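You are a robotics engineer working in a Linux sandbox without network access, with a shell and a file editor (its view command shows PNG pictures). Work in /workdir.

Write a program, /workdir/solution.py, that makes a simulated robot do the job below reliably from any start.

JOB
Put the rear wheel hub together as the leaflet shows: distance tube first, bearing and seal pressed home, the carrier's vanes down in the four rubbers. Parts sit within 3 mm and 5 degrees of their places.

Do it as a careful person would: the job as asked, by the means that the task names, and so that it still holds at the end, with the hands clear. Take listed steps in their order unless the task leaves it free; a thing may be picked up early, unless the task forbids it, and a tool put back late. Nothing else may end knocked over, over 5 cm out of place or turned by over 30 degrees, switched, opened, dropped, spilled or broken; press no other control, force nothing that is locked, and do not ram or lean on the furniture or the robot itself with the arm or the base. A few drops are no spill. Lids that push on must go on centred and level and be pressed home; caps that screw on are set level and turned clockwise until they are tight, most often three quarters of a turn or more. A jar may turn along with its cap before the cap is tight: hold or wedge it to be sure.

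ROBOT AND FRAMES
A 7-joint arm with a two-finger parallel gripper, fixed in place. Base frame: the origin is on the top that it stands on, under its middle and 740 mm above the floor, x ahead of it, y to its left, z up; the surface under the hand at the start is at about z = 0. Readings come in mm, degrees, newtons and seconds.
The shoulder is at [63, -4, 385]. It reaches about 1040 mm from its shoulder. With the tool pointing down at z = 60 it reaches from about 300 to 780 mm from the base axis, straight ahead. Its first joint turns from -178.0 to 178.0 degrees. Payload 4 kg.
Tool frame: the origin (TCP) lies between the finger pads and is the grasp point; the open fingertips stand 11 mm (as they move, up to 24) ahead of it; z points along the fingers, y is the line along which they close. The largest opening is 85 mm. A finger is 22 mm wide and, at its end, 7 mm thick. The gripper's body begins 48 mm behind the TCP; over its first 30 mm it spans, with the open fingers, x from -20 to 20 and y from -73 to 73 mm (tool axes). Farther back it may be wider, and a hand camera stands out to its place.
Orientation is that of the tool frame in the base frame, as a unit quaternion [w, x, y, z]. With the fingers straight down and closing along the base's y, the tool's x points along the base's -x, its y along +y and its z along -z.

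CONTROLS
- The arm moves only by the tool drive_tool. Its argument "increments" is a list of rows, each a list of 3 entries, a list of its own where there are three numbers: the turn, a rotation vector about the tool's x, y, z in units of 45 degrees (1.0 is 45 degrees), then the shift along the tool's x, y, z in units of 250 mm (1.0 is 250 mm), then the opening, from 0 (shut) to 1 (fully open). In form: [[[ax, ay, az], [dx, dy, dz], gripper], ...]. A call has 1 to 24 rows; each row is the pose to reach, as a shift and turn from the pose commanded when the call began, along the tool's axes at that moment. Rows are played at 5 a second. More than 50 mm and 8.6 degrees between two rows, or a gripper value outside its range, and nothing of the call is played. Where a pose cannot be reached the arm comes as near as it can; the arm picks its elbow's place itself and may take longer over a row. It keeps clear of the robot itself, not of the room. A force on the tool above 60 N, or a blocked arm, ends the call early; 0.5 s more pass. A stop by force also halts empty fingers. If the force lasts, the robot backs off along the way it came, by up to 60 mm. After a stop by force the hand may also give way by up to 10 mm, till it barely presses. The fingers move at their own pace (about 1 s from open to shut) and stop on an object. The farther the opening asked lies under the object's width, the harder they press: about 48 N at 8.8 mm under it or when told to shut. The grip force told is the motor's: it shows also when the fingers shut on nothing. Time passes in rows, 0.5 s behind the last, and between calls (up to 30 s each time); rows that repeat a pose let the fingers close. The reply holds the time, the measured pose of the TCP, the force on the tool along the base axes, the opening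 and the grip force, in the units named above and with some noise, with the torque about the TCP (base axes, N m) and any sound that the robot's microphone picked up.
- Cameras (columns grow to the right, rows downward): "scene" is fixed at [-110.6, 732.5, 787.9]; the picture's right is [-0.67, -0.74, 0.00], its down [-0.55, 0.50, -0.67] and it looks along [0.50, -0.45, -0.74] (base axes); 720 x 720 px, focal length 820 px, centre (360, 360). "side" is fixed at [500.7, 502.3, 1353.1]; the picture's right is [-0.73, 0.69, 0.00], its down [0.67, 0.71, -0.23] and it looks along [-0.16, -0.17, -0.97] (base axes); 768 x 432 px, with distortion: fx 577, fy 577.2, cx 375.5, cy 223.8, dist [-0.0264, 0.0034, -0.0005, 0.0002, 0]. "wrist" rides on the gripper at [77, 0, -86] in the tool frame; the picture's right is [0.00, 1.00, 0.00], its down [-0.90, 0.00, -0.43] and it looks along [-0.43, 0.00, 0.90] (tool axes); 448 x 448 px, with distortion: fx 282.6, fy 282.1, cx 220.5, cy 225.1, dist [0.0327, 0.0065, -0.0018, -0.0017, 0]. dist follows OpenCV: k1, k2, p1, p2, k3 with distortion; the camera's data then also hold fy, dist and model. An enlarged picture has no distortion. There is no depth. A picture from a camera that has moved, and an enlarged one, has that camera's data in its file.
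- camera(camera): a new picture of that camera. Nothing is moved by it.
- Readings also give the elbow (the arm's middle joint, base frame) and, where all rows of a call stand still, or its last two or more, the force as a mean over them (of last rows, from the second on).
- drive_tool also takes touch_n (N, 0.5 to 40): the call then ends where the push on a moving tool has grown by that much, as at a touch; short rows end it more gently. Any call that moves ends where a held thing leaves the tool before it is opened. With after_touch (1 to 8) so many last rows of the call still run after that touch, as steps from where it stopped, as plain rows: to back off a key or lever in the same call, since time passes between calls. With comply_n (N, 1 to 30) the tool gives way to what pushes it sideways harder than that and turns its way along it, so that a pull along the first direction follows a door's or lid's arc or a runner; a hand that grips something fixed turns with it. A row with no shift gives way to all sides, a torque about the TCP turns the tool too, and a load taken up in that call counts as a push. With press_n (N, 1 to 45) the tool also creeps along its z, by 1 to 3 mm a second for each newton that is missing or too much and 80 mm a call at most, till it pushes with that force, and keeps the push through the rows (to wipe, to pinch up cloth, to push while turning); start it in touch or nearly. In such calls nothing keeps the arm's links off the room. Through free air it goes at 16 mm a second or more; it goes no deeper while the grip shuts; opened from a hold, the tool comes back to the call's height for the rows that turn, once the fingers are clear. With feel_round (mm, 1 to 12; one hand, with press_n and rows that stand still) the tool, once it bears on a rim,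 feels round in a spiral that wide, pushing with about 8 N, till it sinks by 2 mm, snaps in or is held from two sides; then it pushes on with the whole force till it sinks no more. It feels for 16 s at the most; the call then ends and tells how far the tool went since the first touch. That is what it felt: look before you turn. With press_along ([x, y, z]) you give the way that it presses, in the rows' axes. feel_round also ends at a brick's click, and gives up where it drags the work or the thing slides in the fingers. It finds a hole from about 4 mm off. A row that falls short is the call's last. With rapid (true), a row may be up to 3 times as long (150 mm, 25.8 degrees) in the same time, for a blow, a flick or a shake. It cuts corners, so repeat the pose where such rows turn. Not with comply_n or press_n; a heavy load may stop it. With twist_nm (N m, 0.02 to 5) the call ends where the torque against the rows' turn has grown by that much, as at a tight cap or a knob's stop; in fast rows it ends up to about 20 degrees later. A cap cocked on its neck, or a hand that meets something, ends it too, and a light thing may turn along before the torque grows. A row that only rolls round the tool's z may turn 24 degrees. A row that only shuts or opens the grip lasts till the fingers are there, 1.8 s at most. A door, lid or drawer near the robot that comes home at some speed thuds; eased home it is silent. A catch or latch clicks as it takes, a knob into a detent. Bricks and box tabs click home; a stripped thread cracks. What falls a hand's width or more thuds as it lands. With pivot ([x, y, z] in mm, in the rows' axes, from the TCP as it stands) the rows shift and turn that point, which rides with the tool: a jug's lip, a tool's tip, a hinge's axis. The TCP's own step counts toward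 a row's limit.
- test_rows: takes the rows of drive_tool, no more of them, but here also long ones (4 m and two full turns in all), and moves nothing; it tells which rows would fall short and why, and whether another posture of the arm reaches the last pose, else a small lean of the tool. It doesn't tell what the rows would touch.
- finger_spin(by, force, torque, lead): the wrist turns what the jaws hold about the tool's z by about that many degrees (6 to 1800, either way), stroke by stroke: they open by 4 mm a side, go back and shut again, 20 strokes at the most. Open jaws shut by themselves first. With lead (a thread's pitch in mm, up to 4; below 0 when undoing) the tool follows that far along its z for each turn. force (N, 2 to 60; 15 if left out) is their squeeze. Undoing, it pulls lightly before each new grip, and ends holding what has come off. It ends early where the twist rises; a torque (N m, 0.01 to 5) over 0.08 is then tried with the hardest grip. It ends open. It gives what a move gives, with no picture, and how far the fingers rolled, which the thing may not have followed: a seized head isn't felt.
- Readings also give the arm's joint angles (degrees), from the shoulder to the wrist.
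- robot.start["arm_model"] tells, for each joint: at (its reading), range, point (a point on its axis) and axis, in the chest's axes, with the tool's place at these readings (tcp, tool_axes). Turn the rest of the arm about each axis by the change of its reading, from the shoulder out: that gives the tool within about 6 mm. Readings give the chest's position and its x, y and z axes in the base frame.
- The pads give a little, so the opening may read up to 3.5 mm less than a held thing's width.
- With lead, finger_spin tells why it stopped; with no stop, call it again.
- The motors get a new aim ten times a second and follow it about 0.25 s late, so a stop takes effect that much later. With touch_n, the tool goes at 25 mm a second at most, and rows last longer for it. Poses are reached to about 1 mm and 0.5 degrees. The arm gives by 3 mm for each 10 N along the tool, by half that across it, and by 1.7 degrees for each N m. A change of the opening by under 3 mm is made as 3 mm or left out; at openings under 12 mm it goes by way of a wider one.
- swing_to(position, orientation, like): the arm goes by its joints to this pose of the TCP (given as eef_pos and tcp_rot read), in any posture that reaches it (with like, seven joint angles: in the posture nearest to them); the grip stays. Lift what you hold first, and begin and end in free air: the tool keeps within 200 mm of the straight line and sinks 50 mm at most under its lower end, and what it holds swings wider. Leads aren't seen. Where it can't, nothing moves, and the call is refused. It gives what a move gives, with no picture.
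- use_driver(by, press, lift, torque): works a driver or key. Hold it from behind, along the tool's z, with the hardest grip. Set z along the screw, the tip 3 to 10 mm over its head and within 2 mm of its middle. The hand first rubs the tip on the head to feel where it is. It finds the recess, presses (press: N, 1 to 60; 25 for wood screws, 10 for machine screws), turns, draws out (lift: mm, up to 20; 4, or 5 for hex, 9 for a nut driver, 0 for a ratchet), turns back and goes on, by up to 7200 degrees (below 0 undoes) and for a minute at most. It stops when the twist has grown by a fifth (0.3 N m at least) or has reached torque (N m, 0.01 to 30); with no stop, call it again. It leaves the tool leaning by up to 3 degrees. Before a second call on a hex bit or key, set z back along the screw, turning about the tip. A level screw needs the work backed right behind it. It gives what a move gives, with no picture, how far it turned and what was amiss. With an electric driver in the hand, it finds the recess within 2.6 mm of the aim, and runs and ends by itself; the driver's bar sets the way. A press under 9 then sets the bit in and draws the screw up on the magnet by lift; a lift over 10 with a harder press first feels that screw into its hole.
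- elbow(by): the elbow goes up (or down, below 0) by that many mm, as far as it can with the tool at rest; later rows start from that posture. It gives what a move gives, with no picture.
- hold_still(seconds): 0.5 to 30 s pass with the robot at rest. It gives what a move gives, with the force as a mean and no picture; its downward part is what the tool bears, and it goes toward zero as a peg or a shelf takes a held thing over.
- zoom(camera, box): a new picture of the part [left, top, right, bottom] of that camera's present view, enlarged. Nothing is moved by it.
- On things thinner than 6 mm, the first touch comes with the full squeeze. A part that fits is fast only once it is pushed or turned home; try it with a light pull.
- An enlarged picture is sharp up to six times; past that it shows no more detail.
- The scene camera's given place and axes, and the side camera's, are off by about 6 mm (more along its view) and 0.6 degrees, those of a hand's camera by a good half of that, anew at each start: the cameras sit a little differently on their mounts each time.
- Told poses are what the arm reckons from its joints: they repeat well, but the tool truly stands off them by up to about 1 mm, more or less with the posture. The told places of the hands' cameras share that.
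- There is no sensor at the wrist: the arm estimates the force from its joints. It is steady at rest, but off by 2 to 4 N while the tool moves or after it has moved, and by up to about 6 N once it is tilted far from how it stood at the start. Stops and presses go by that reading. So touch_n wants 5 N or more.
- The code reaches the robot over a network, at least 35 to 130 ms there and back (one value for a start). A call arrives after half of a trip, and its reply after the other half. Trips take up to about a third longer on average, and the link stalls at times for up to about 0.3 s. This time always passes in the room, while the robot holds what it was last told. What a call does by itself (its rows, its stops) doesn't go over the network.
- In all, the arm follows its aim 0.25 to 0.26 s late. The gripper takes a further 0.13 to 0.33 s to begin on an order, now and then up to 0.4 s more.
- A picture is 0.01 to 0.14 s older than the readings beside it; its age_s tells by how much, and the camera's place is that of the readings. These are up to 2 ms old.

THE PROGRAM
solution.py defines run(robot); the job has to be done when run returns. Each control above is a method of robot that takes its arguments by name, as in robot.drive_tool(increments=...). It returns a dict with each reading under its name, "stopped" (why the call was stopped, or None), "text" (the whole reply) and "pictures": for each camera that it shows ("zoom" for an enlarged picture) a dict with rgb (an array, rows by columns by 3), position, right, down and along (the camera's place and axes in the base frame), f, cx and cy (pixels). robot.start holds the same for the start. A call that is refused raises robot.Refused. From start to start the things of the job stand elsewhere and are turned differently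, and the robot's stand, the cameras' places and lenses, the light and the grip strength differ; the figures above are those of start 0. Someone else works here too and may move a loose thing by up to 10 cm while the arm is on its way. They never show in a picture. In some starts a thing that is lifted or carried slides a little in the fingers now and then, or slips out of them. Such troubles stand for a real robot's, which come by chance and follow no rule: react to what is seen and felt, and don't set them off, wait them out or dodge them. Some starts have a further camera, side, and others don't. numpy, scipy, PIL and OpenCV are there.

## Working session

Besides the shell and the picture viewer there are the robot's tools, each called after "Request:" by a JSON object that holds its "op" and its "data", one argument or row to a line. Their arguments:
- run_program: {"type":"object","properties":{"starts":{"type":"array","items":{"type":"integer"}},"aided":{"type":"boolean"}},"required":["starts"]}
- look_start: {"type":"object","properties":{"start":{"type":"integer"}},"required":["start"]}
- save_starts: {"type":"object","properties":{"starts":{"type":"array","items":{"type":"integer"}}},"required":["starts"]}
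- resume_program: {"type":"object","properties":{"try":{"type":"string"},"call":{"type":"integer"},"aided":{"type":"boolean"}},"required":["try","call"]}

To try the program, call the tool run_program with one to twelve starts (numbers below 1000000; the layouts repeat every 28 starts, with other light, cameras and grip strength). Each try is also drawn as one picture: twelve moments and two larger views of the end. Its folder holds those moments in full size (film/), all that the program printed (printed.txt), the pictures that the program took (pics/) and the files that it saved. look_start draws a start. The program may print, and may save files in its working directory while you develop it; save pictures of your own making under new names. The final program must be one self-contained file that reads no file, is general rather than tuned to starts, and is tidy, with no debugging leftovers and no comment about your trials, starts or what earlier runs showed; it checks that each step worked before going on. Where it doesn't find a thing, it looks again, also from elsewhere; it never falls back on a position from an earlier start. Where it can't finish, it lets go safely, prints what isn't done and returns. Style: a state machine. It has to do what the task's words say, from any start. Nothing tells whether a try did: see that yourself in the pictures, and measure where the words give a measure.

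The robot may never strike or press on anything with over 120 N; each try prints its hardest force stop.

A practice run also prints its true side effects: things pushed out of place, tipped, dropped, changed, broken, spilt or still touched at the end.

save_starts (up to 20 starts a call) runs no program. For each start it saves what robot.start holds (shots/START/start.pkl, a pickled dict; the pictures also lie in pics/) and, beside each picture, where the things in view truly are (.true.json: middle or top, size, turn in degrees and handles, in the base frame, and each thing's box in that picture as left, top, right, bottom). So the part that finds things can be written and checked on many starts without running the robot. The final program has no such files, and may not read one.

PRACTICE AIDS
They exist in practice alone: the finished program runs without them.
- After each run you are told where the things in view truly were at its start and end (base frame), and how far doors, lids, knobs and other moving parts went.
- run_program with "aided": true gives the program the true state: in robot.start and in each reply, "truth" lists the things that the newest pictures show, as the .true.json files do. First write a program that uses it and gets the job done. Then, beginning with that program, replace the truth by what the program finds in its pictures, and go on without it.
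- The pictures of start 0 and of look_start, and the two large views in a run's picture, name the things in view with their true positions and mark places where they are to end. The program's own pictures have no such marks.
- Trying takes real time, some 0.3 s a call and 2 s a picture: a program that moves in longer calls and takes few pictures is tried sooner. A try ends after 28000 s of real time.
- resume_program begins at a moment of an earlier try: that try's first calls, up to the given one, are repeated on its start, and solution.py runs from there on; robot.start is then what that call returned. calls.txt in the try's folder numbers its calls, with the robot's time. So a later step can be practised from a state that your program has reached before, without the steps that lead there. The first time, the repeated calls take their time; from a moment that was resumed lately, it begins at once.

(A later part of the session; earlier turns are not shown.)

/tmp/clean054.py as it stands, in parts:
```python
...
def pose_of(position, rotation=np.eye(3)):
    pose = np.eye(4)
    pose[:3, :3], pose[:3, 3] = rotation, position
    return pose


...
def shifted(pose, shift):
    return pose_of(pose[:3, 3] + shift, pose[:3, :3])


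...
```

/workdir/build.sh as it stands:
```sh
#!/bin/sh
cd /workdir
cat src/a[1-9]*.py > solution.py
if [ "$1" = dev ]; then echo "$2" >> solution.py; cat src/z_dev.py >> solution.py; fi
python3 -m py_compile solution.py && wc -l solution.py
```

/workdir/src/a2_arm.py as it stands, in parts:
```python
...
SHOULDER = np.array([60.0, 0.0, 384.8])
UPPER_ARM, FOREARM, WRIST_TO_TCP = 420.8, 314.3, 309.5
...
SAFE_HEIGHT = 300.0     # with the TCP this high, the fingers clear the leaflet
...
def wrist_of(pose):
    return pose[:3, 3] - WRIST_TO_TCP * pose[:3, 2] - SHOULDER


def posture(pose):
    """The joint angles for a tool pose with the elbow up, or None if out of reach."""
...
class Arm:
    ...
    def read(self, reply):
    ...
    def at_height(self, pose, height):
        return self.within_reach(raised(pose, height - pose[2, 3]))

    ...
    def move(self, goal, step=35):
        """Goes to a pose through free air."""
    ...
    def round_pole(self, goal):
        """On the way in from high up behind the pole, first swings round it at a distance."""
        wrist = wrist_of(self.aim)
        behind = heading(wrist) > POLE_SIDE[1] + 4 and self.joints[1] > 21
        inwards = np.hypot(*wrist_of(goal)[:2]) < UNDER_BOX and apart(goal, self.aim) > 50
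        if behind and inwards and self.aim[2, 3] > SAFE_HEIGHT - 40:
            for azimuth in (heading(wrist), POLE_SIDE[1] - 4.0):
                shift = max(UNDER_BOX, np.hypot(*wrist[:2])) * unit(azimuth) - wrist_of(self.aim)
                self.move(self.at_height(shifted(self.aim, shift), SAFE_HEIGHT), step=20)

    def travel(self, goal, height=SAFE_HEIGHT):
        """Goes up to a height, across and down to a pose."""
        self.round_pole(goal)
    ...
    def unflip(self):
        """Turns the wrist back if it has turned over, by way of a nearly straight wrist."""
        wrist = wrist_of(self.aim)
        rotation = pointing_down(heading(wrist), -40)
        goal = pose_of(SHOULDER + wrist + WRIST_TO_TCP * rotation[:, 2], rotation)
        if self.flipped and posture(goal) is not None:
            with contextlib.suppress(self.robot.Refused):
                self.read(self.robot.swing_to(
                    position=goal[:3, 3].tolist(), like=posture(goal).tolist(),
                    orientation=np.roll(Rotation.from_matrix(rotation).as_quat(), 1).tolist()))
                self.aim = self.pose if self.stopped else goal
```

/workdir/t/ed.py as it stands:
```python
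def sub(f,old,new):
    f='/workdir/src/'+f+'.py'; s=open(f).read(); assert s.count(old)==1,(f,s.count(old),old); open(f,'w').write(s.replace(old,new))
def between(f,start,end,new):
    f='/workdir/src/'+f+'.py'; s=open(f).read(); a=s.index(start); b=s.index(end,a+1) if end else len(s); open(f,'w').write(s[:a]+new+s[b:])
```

```bash
cd /workdir && head -70 runs/065_start215/log.txt | cut -c1-190; head -50 runs/065_start215/calls.txt | tr '\n' ';'
```

```text
   0.0 FIND_HUB distance tube call 2
  10.1    ~ ELBOW drive_tool over 18 [ 91  29  22  90 -13  60  41]
  10.9    ~ ELBOW elbow over 17 [ 90  29  22  90 -13  60  41]
  13.2    ~ ELBOW drive_tool over 21 [88 24 16 98 -8 54  8]
  13.2    travel [166.7 454.  300.2] y76.8 l5.0 q [88 24 16 98 -8 54  8]
  13.2 CALIBRATE distance tube call 13
  14.1    ~ ELBOW elbow over 21 [88 24 16 98 -8 54  8]
  14.8    ~ ELBOW drive_tool over 21 [88 24 16 98 -8 54  8]
  14.8    ~ drive_tool heard  stop stopped in row 1: the arm was blocked (arm near the robot's body); the commanded pose is now the measured one w 85.3 [166.7, 454.1, 300.2]
  14.8 !! SETBACK a move was stopped in row 1: the arm was blocked (arm near the robot's body); the commanded pose is now the measured one
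  14.8 RECOVER distance tube call 15
  15.9    ~ ELBOW drive_tool over 21 [88 24 16 98 -8 54  8]
  15.9    grip (85.0,) w 85.3 f 0 
  17.1    ~ ELBOW drive_tool over 21 [88 24 16 98 -8 54  8]
  17.1    grip (91.3,) w 85.3 f 0 
  17.1 FIND_HUB distance tube call 17
  18.4    ~ ELBOW drive_tool over 18 [87 24 16 97 -9 55  8]
  18.4    travel [170.9 457.9 299.7] y76.4 l5.0 q [87 24 16 97 -9 55  8]
  18.4 CALIBRATE distance tube call 21
  19.4    ~ ELBOW elbow over 18 [87 24 16 97 -9 55  8]
  20.4    ~ ELBOW drive_tool over 15 [85 23 12 99 -6 57  6]
  20.4    ~ drive_tool heard  stop stopped in row 3: the arm was blocked (arm near the robot's body); the commanded pose is now the measured one w 85.3 [164.2, 431.8, 299.5]
  20.4 !! SETBACK a move was stopped in row 3: the arm was blocked (arm near the robot's body); the commanded pose is now the measured one
  20.4 RECOVER distance tube call 23
  21.6    ~ ELBOW drive_tool over 15 [85 23 12 99 -6 57  6]
  21.6    grip (85.0,) w 85.3 f 0 
  22.7    ~ ELBOW drive_tool over 15 [85 23 12 99 -6 57  6]
  22.7    grip (91.3,) w 85.3 f 0 
  22.7 FIND_HUB distance tube call 25
  24.1    ~ ELBOW drive_tool over 14 [86 25 14 96 -7 55  7]
  24.1    travel [171.3 458.3 299.8] y76.4 l4.8 q [86 25 14 96 -7 55  7]
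  24.1 CALIBRATE distance tube call 29
  25.0    ~ ELBOW elbow over 14 [86 25 14 96 -7 55  7]
  26.0    ~ ELBOW drive_tool over 16 [86 23 13 98 -6 56  6]
  26.0    ~ drive_tool heard  stop stopped in row 3: the arm was blocked (arm near the robot's body); the commanded pose is now the measured one w 85.3 [166.5, 437.4, 299.6]
  26.0 !! SETBACK a move was stopped in row 3: the arm was blocked (arm near the robot's body); the commanded pose is now the measured one
  26.0 RECOVER distance tube call 31
  27.1    ~ ELBOW drive_tool over 16 [86 23 13 98 -6 56  6]
  27.1    grip (85.0,) w 85.3 f 0 
  28.3    ~ ELBOW drive_tool over 16 [86 23 13 98 -6 56  6]
  28.3    grip (91.3,) w 85.3 f 0 
  28.3 FIND_HUB distance tube call 33
  29.6    ~ ELBOW drive_tool over 12 [85 24 13 96 -7 55  6]
  29.6    travel [170.7 458.6 299.9] y76.3 l5.0 q [85 24 13 96 -7 55  6]
  29.6 CALIBRATE distance tube call 37
  30.6    ~ ELBOW elbow over 12 [85 24 13 96 -7 55  6]
  31.7    ~ ELBOW drive_tool over 19 [ 85  22  12 101  -5  58   6]
  32.6    ~ ELBOW elbow over 18 [ 85  22  12 101  -5  58   6]
  33.9    travel [159.2 411.1 200.2] y76.4 l0.1 q [ 83  31  10 108  -8  42   7]
  36.2    travel [159.6 410.8 125. ] y76.4 l0.1 q [ 81  40   7 111  -9  30   9]
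  41.3    travel [159.4 411.1 125.3] y166.1 l0.3 q [ 74  40  -4 111   4  29  86]
  43.2    travel [191.4 351.9 190.3] y166.1 l0.3 q [ 64  28  -6 117   5  35  92]
  56.5    travel [159.8 411.5 124.9] y-13.7 l0.2 q [ 89  40  18 112 -23  31 -69]
  61.2    travel [159.9 411.4 150.1] y76.3 l22.1 q [ 78  32   3 133  12  -7 -12]
  61.2    fit_standing hub [159.  407.2  78. ] y0.0 l0.0 moved [ 0.1 -0.   0. ] s0.71 err [0.  0.2 0. ] yaw 89.0 tilt 0 f001
  61.2    fit_standing hub [159.  407.1  78. ] y0.0 l0.0 moved [ 0.  -0.1  0. ] s0.65 err [-0.   0.1  0. ] yaw 89.0 tilt 0 f002
  61.2    fit_standing hub [158.9 407.3  78. ] y0.0 l0.0 moved [-0.  0.  0.] s0.73 err [-0.1  0.3  0. ] yaw 89.0 tilt 0 f003
  61.2    fit_standing hub [158.9 407.2  78. ] y0.0 l0.0 moved [-0. -0.  0.] s0.68 err [-0.1  0.2  0. ] yaw 89.0 tilt 0 f004
  61.2    fit_standing hub [158.9 407.2  78. ] y0.0 l0.0 moved [-0. -0.  0.] s0.57 err [-0.1  0.2  0. ] yaw 89.0 tilt 0 f005
  61.2    fit_standing hub [158.9 407.4  78. ] y0.0 l0.0 moved [0.  0.1 0. ] s0.68 err [-0.1  0.4  0. ] yaw 89.0 tilt 0 f006
  61.2 INSPECT_HUB distance tube call 62
  67.0    ~ ELBOW drive_tool over 15 [ 81  10  -5 120  16  37 -47]
  68.2    ~ ELBOW drive_tool over 22 [ 86  11  -4 119  18  42 -61]
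  68.2    travel [122.4 375.1 300.5] y41.3 l15.2 q [ 86  11  -4 119  18  42 -61]
  68.2    fit_standing hub [159.1 407.   78. ] y0.0 l0.0 moved [ 0.1 -0.2  0. ] s0.59 err [0.1 0.  0. ] yaw 89.0 tilt 0 f007
  68.2    turn -1.4 s0.81
  68.2 FIND_PART distance tube call 67
  70.9    travel [166.1 435.  301.3] y76.4 l10.0 q [ 66  19 -14 105   7  46  -6]
  70.9    note wrist [('tube', 0.93, 273, 325), ('rubb', 0.81, 116, 237), ('rubb', 0.75, 181, 158), ('bear', 0.72, 289, 543), ('carr', 0.62, 159, 585), ('rubb', 0.41, 191, 23), ('carr', 0.28
  70.9    note scene [('rubb', 0.54, -82, 534)]
1 0.1 s camera;2 0.1 s camera;3 0.2 s zoom;4 0.2 s zoom;5 2.2 s drive_tool;6 3.0 s drive_tool;7 6.1 s drive_tool;8 7.7 s drive_tool;9 8.5 s elbow;10 10.1 s drive_tool;11 10.9 s elbow;12 13.2 s drive_tool;13 13.2 s zoom;14 14.1 s elbow;15 14.8 s drive_tool;16 15.9 s drive_tool;17 17.1 s drive_tool;18 17.1 s zoom;19 17.2 s zoom;20 18.4 s drive_tool;21 18.5 s zoom;22 19.4 s elbow;23 20.4 s drive_tool;24 21.6 s drive_tool;25 22.7 s drive_tool;26 22.8 s zoom;27 22.8 s zoom;28 24.1 s drive_tool;29 24.1 s zoom;30 25.0 s elbow;31 26.0 s drive_tool;32 27.1 s drive_tool;33 28.3 s drive_tool;34 28.4 s zoom;35 28.4 s zoom;36 29.6 s drive_tool;37 29.7 s zoom;38 30.6 s elbow;39 31.7 s drive_tool;40 32.6 s elbow;41 33.9 s drive_tool;42 34.0 s zoom;43 36.2 s drive_tool;44 36.2 s zoom;45 39.9 s drive_tool;46 41.3 s elbow;47 41.3 s zoom;48 43.2 s drive_tool;49 43.2 s zoom;50 45.4 s drive_tool;
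```

View /workdir/runs/065_start215/film.png

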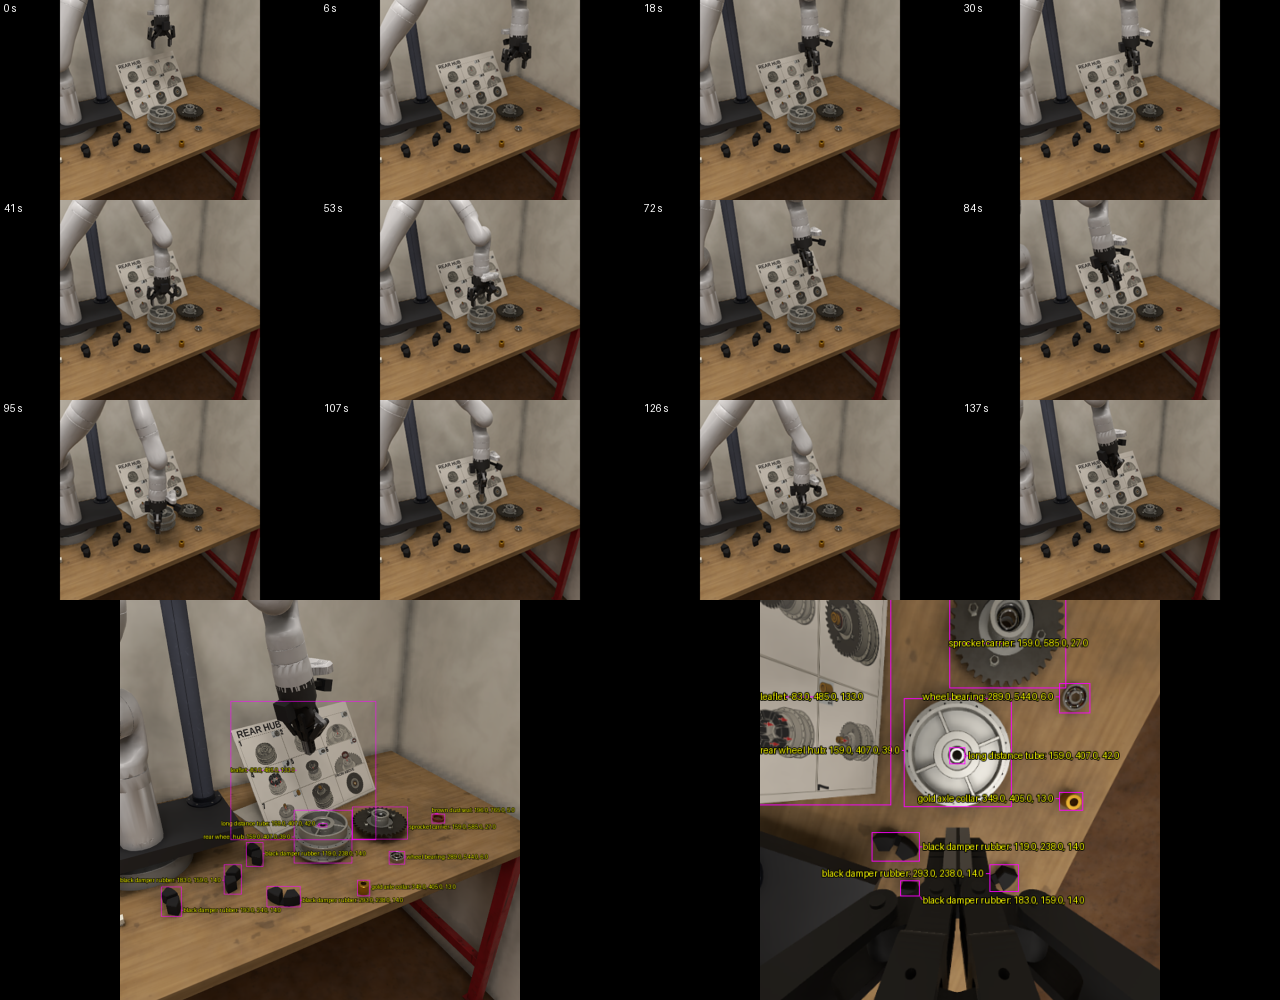

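```bash
cd /workdir && python3 - <<'E'
exec(open('/workdir/t/ed.py').read())
sub('a2_arm','''        goal = pose_of(SHOULDER + wrist + WRIST_TO_TCP * rotation[:, 2], rotation)
        if self.flipped and posture(goal) is not None:
            with contextlib.suppress(self.robot.Refused):
                self.read(self.robot.swing_to(
                    position=goal[:3, 3].tolist(), like=posture(goal).tolist(),
                    orientation=np.roll(Rotation.from_matrix(rotation).as_quat(), 1).tolist()))
                self.aim = self.pose if self.stopped else goal
''','''        if self.flipped:
            self.swing(pose_of(SHOULDER + wrist + WRIST_TO_TCP * rotation[:, 2], rotation))

    def swing(self, goal):
        """Goes by the joints, if it can, to a pose with the elbow right over the arm."""
        if posture(goal) is not None:
            with contextlib.suppress(self.robot.Refused):
                self.read(self.robot.swing_to(
                    position=goal[:3, 3].tolist(), like=posture(goal).tolist(),
                    orientation=np.roll(Rotation.from_matrix(goal[:3, :3]).as_quat(), 1).tolist()))
                self.aim = self.pose if self.stopped else goal
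''')
sub('a2_arm','''                self.move(self.at_height(shifted(self.aim, shift), SAFE_HEIGHT), step=20)
''','''                self.move(self.at_height(shifted(self.aim, shift), SAFE_HEIGHT), step=20)
            if not self.flipped:
                self.swing(self.aim)
''')
E
./build.sh dev "STOP=1"
```

```text
2181 solution.py
```

Request:
{"op": "run_program", "data": {
  "starts": [215,96],
  "aided": true
}}

```text
start 215: the program ran to its end; ended at 121 s after 98 calls; force stops 0; side effects: none; picture: runs/066_start215/film.png
truly, at the start (base frame, mm): rear wheel hub middle [159.0, 407.0, 39.0], turned 89.0 degrees; long distance tube middle [274.0, 326.0, 28.0], turned 178.0 degrees; sprocket carrier middle [159.0, 585.0, 27.0], turned -178.0 degrees; gold axle collar middle [349.0, 405.0, 13.0], turned 38.0 degrees; black damper rubber middle [293.0, 238.0, 14.0], turned -42.0 degrees; black damper rubber middle [193.0, 24.0, 14.0], turned 94.0 degrees; black damper rubber middle [119.0, 238.0, 14.0], turned 88.0 degrees; black damper rubber middle [183.0, 159.0, 14.0], turned -121.0 degrees; wheel bearing middle [289.0, 544.0, 6.0], turned -91.0 degrees; brown dust seal middle [196.0, 765.0, 5.0], turned -80.0 degrees; leaflet middle [-83.0, 485.0, 133.0], turned 104.0 degrees
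truly, at the end (base frame, mm): rear wheel hub middle [159.0, 407.0, 39.0], turned 89.0 degrees; long distance tube middle [158.0, 408.0, 42.0], turned -160.0 degrees; sprocket carrier middle [159.0, 585.0, 27.0], turned -178.0 degrees; gold axle collar middle [349.0, 405.0, 13.0], turned 38.0 degrees; black damper rubber middle [293.0, 238.0, 14.0], turned -42.0 degrees; black damper rubber middle [193.0, 24.0, 14.0], turned 94.0 degrees; black damper rubber middle [119.0, 238.0, 14.0], turned 88.0 degrees; black damper rubber middle [183.0, 159.0, 14.0], turned -121.0 degrees; wheel bearing middle [289.0, 544.0, 6.0], turned -91.0 degrees; brown dust seal middle [196.0, 765.0, 5.0], turned -80.0 degrees; leaflet middle [-83.0, 485.0, 133.0], turned 104.0 degrees
Not done: bearing, rubber, rubber, rubber, rubber, sprocket carrier, dust seal, collar.
clock 121 calls 98 pics 26 real 104

start 96: the program ran to its end; ended at 115 s after 93 calls; force stops 0; side effects: none; picture: runs/066_start96/film.png
truly, at the start (base frame, mm): rear wheel hub middle [251.0, 407.0, 39.0], turned 19.0 degrees; long distance tube middle [412.0, 611.0, 28.0], turned -58.0 degrees; sprocket carrier middle [199.0, 700.0, 27.0], turned -105.0 degrees; gold axle collar middle [247.0, 137.0, 13.0], turned 37.0 degrees; black damper rubber middle [114.0, 387.0, 14.0], turned 6.0 degrees; black damper rubber middle [280.0, 228.0, 14.0], turned 67.0 degrees; black damper rubber middle [383.0, 194.0, 14.0], turned -13.0 degrees; black damper rubber middle [391.0, 349.0, 14.0], turned -7.0 degrees; wheel bearing middle [345.0, 582.0, 6.0], turned -178.0 degrees; brown dust seal middle [351.0, 648.0, 5.0], turned 179.0 degrees; leaflet middle [-89.0, 462.0, 133.0],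 turned 100.0 degrees
truly, at the end (base frame, mm): rear wheel hub middle [251.0, 407.0, 39.0], turned 19.0 degrees; long distance tube middle [250.0, 407.0, 42.0], turned -58.0 degrees; sprocket carrier middle [199.0, 700.0, 27.0], turned -105.0 degrees; gold axle collar middle [247.0, 137.0, 13.0], turned 37.0 degrees; black damper rubber middle [114.0, 387.0, 14.0], turned 6.0 degrees; black damper rubber middle [280.0, 228.0, 14.0], turned 67.0 degrees; black damper rubber middle [383.0, 194.0, 14.0], turned -13.0 degrees; black damper rubber middle [391.0, 349.0, 14.0], turned -7.0 degrees; wheel bearing middle [345.0, 582.0, 6.0], turned -178.0 degrees; brown dust seal middle [351.0, 648.0, 5.0], turned 179.0 degrees; leaflet middle [-89.0, 462.0, 133.0], turned 100.0 degrees
Not done: bearing, rubber, rubber, rubber, rubber, sprocket carrier, dust seal, collar.
clock 115 calls 93 pics 27 real 100
```

```bash
cd /workdir && for s in 215 96; do echo == $s; d=$(ls -d runs/*_start$s | tail -1); echo $d; grep -n "SETBACK\|stop\b" $d/log.txt | cut -c1-200 | head; head -12 $d/log.txt | cut -c1-150; head -16 $d/calls.txt | tr '\n' ';'; done
```

```text
== 215
runs/066_start215
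   0.0 FIND_HUB distance tube call 2
  14.0    ~ ELBOW drive_tool over 21 [88 24 16 98 -8 55  8]
  14.0    travel [166.4 454.3 300.4] y76.7 l5.1 q [88 24 16 98 -8 55  8]
  14.0 CALIBRATE distance tube call 14
  14.9    ~ ELBOW elbow over 21 [88 24 16 97 -8 55  8]
  16.1    ~ ELBOW drive_tool over 13 [ 84  22  10 100  -5  58   5]
  16.9    ~ ELBOW elbow over 13 [ 84  22  10 100  -5  58   5]
  18.3    travel [159.9 410.8 200.2] y76.4 l0.1 q [ 82  31   8 108  -6  42   6]
  20.4    travel [159.3 410.5 124.6] y76.4 l0.1 q [ 80  40   6 111  -8  30   8]
  25.8    travel [159.6 410.5 124.8] y166.4 l0.1 q [ 73  40  -4 111   6  30  85]
  28.0    travel [191.  351.4 189.9] y166.4 l0.1 q [ 64  28  -7 117   6  35  91]
  40.9    travel [159.8 410.8 125.5] y-13.7 l0.1 q [ 88  40  18 112 -23  31 -69]
1 0.1 s camera;2 0.1 s camera;3 0.2 s zoom;4 0.2 s zoom;5 2.2 s drive_tool;6 2.9 s drive_tool;7 6.1 s drive_tool;8 7.1 s swing_to;9 8.7 s drive_tool;10 9.6 s elbow;11 11.1 s drive_tool;12 12.0 s elbow;13 14.0 s drive_tool;14 14.0 s zoom;15 14.9 s elbow;16 16.1 s drive_tool;== 96
runs/066_start96
   0.0 FIND_HUB distance tube call 2
  16.4    travel [278.4 445.7 300.4] y63.8 l4.9 q [71 27 10 91 -6 57  5]
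  16.4 CALIBRATE distance tube call 15
  20.6    travel [248.5 409.6 200. ] y65.0 l0.1 q [ 71  34   8 103  -6  44   5]
  22.6    travel [249.3 410.2 125. ] y65.0 l0.1 q [ 69  42   6 105  -7  33   6]
  27.5    travel [249.1 410.3 125. ] y155.0 l0.2 q [ 60  42  -7 105   9  33  82]
  29.5    travel [269.3 345.2 190.4] y155.0 l0.4 q [ 52  31  -9 112   8  38  89]
  42.1    travel [187.4 383.7 190. ] y-24.8 l0.1 q [ 82  31  15 112 -12  39 -85]
  44.4    travel [249.2 409.9 124.6] y-24.8 l0.2 q [ 73  42  12 105 -14  34 -77]
  48.8    travel [249.4 410.3 150. ] y65.3 l22.2 q [ 66  34   2 128  22  -4 -22]
  48.8    fit_standing hub [250.8 406.7  78. ] y0.0 l0.0 moved [-0.  0.  0.] s0.70 err [-0.2 -0.3  0. ] yaw 19.0 tilt 0 f001
  48.8    fit_standing hub [250.8 406.8  78. ] y0.0 l0.0 moved [-0.1  0.1  0. ] s0.65 err [-0.2 -0.2  0. ] yaw 19.0 tilt 0 f002
1 0.1 s camera;2 0.1 s camera;3 0.2 s zoom;4 0.2 s zoom;5 2.5 s drive_tool;6 6.4 s drive_tool;7 7.6 s swing_to;8 9.2 s drive_tool;9 10.1 s elbow;10 11.7 s drive_tool;11 12.5 s elbow;12 14.0 s drive_tool;13 15.4 s elbow;14 16.4 s drive_tool;15 16.4 s zoom;16 17.3 s elbow;
```

```bash
cd /workdir && python3 - <<'E'
exec(open('/workdir/t/ed.py').read())
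sub('a2_arm','''                self.swing(self.aim)
''','''                self.swing(shifted(goal, wrist_of(self.aim) - wrist_of(goal)))
''')
E
grep -n "def shifted" -A3 src/a1_base.py; ./build.sh dev "STOP=1"
```

```text
53:def shifted(pose, shift):
54-    return pose_of(pose[:3, 3] + shift, pose[:3, :3])
55-
56-
2181 solution.py
```

Request:
{"op": "run_program", "data": {
  "starts": [215,96],
  "aided": true
}}

```text
start 215: the program ran to its end; ended at 118 s after 92 calls; force stops 0; side effects: none; picture: runs/067_start215/film.png
truly, at the start (base frame, mm): rear wheel hub middle [159.0, 407.0, 39.0], turned 89.0 degrees; long distance tube middle [274.0, 326.0, 28.0], turned 178.0 degrees; sprocket carrier middle [159.0, 585.0, 27.0], turned -178.0 degrees; gold axle collar middle [349.0, 405.0, 13.0], turned 38.0 degrees; black damper rubber middle [293.0, 238.0, 14.0], turned -42.0 degrees; black damper rubber middle [193.0, 24.0, 14.0], turned 94.0 degrees; black damper rubber middle [119.0, 238.0, 14.0], turned 88.0 degrees; black damper rubber middle [183.0, 159.0, 14.0], turned -121.0 degrees; wheel bearing middle [289.0, 544.0, 6.0], turned -91.0 degrees; brown dust seal middle [196.0, 765.0, 5.0], turned -80.0 degrees; leaflet middle [-83.0, 485.0, 133.0], turned 104.0 degrees
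truly, at the end (base frame, mm): rear wheel hub middle [159.0, 407.0, 39.0], turned 89.0 degrees; long distance tube middle [159.0, 408.0, 42.0], turned -156.0 degrees; sprocket carrier middle [159.0, 585.0, 27.0], turned -178.0 degrees; gold axle collar middle [349.0, 405.0, 13.0], turned 38.0 degrees; black damper rubber middle [293.0, 238.0, 14.0], turned -42.0 degrees; black damper rubber middle [193.0, 24.0, 14.0], turned 94.0 degrees; black damper rubber middle [119.0, 238.0, 14.0], turned 88.0 degrees; black damper rubber middle [183.0, 159.0, 14.0], turned -121.0 degrees; wheel bearing middle [289.0, 544.0, 6.0], turned -91.0 degrees; brown dust seal middle [196.0, 765.0, 5.0], turned -80.0 degrees; leaflet middle [-83.0, 485.0, 133.0], turned 104.0 degrees
Not done: bearing, rubber, rubber, rubber, rubber, sprocket carrier, dust seal, collar.
clock 118 calls 92 pics 26 real 103

start 96: the program ran to its end; ended at 111 s after 86 calls; force stops 0; side effects: none; picture: runs/067_start96/film.png
truly, at the start (base frame, mm): rear wheel hub middle [251.0, 407.0, 39.0], turned 19.0 degrees; long distance tube middle [412.0, 611.0, 28.0], turned -58.0 degrees; sprocket carrier middle [199.0, 700.0, 27.0], turned -105.0 degrees; gold axle collar middle [247.0, 137.0, 13.0], turned 37.0 degrees; black damper rubber middle [114.0, 387.0, 14.0], turned 6.0 degrees; black damper rubber middle [280.0, 228.0, 14.0], turned 67.0 degrees; black damper rubber middle [383.0, 194.0, 14.0], turned -13.0 degrees; black damper rubber middle [391.0, 349.0, 14.0], turned -7.0 degrees; wheel bearing middle [345.0, 582.0, 6.0], turned -178.0 degrees; brown dust seal middle [351.0, 648.0, 5.0], turned 179.0 degrees; leaflet middle [-89.0, 462.0, 133.0],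 turned 100.0 degrees
truly, at the end (base frame, mm): rear wheel hub middle [251.0, 407.0, 39.0], turned 19.0 degrees; long distance tube middle [250.0, 407.0, 42.0], turned -67.0 degrees; sprocket carrier middle [199.0, 700.0, 27.0], turned -105.0 degrees; gold axle collar middle [247.0, 137.0, 13.0], turned 37.0 degrees; black damper rubber middle [114.0, 387.0, 14.0], turned 6.0 degrees; black damper rubber middle [280.0, 228.0, 14.0], turned 67.0 degrees; black damper rubber middle [383.0, 194.0, 14.0], turned -13.0 degrees; black damper rubber middle [391.0, 349.0, 14.0], turned -7.0 degrees; wheel bearing middle [345.0, 582.0, 6.0], turned -178.0 degrees; brown dust seal middle [351.0, 648.0, 5.0], turned 179.0 degrees; leaflet middle [-89.0, 462.0, 133.0], turned 100.0 degrees
Not done: bearing, rubber, rubber, rubber, rubber, sprocket carrier, dust seal, collar.
clock 111 calls 86 pics 27 real 95
```

```bash
cd /workdir && for s in 215 96; do echo == $s; d=$(ls -d runs/*_start$s | tail -1); echo $d; grep -n "SETBACK\|stop\b" $d/log.txt | cut -c1-200 | head; head -9 $d/log.txt | cut -c1-150; head -16 $d/calls.txt | tr '\n' ';'; done
```

```text
== 215
runs/067_start215
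   0.0 FIND_HUB distance tube call 2
  13.7    travel [166.7 453.4 300.5] y76.6 l5.0 q [75 24 -2 97  1 54 -1]
  13.7 CALIBRATE distance tube call 10
  16.3    travel [159.2 411.  199.9] y76.6 l0.2 q [ 74  31  -2 108   2  41  -1]
  18.5    travel [159.6 410.2 125.2] y76.6 l0.2 q [ 75  40  -2 111   2  29  -2]
  23.7    travel [159.2 410.5 124.6] y166.4 l0.2 q [ 64  41 -18 111  23  31  69]
  27.1    travel [191.4 351.4 190.4] y166.4 l0.2 q [ 61  28 -11 117   9  35  88]
  39.6    travel [158.9 411.  124.8] y-13.6 l0.2 q [ 89  40  18 112 -22  31 -70]
  44.3    travel [159.4 411.  150.5] y76.4 l22.1 q [ 78  32   3 133  14  -7 -14]
1 0.1 s camera;2 0.1 s camera;3 0.2 s zoom;4 0.3 s zoom;5 2.2 s drive_tool;6 2.9 s drive_tool;7 6.1 s drive_tool;8 12.1 s swing_to;9 13.7 s drive_tool;10 13.7 s zoom;11 14.9 s drive_tool;12 16.3 s drive_tool;13 16.3 s zoom;14 18.5 s drive_tool;15 18.6 s zoom;16 22.6 s drive_tool;== 96
runs/067_start96
   0.0 FIND_HUB distance tube call 2
  14.9    travel [277.8 445.5 299.9] y63.7 l5.0 q [63 27 -1 91  0 56  0]
  14.9 CALIBRATE distance tube call 10
  17.5    travel [246.9 410.1 199.7] y65.6 l0.1 q [ 64  34  -2 103   2  44  -1]
  19.4    travel [247.2 409.4 124.8] y65.6 l0.1 q [ 64  42  -2 106   2  33  -2]
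  24.4    travel [247.2 409.9 125.1] y155.5 l0.2 q [ 52  44 -20 105  25  36  68]
  27.7    travel [267.  345.7 190.1] y155.5 l0.1 q [ 47  31 -16 112  14  38  84]
  40.9    travel [185.7 383.1 189.6] y-24.6 l0.2 q [ 82  30  14 113 -12  38 -85]
  43.0    travel [246.8 410.  124.8] y-24.6 l0.1 q [ 73  42  12 106 -14  34 -78]
1 0.1 s camera;2 0.1 s camera;3 0.2 s zoom;4 0.2 s zoom;5 2.4 s drive_tool;6 6.4 s drive_tool;7 12.7 s swing_to;8 14.2 s drive_tool;9 14.9 s drive_tool;10 15.0 s zoom;11 16.2 s drive_tool;12 17.5 s drive_tool;13 17.6 s zoom;14 19.4 s drive_tool;15 19.5 s zoom;16 23.4 s drive_tool;
```

```bash
cd /workdir && ./build.sh && awk 'length>100{print FILENAME": "FNR}' src/a*.py; python3 /tmp/unused.py; grep -n "def round_pole" -A14 solution.py; grep -n "truth\|open(\|imwrite\|STOP\|SKIP" solution.py; cp solution.py /tmp/clean068.py
```

```text
1937 solution.py
unused ['_', '__init__']
undefined ['trouble']
310:    def round_pole(self, goal):
311-        """On the way in from high up behind the pole, first swings round it at a distance."""
312-        wrist = wrist_of(self.aim)
313-        behind = heading(wrist) > POLE_SIDE[1] + 4 and self.joints[1] > 21
314-        inwards = np.hypot(*wrist_of(goal)[:2]) < UNDER_BOX and apart(goal, self.aim) > 50
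315-        if behind and inwards and self.aim[2, 3] > SAFE_HEIGHT - 40:
316-            for azimuth in (heading(wrist), POLE_SIDE[1] - 4.0):
317-                shift = max(UNDER_BOX, np.hypot(*wrist[:2])) * unit(azimuth) - wrist_of(self.aim)
318-                self.move(self.at_height(shifted(self.aim, shift), SAFE_HEIGHT), step=20)
319-            if not self.flipped:
320-                self.swing(shifted(goal, wrist_of(self.aim) - wrist_of(goal)))
321-
322-    def travel(self, goal, height=SAFE_HEIGHT):
323-        """Goes up to a height, across and down to a pose."""
324-        self.round_pole(goal)
965:    def is_open(part, pose):
978:                  if is_open(part, pose)]
980:            if is_open(part, pose):
```

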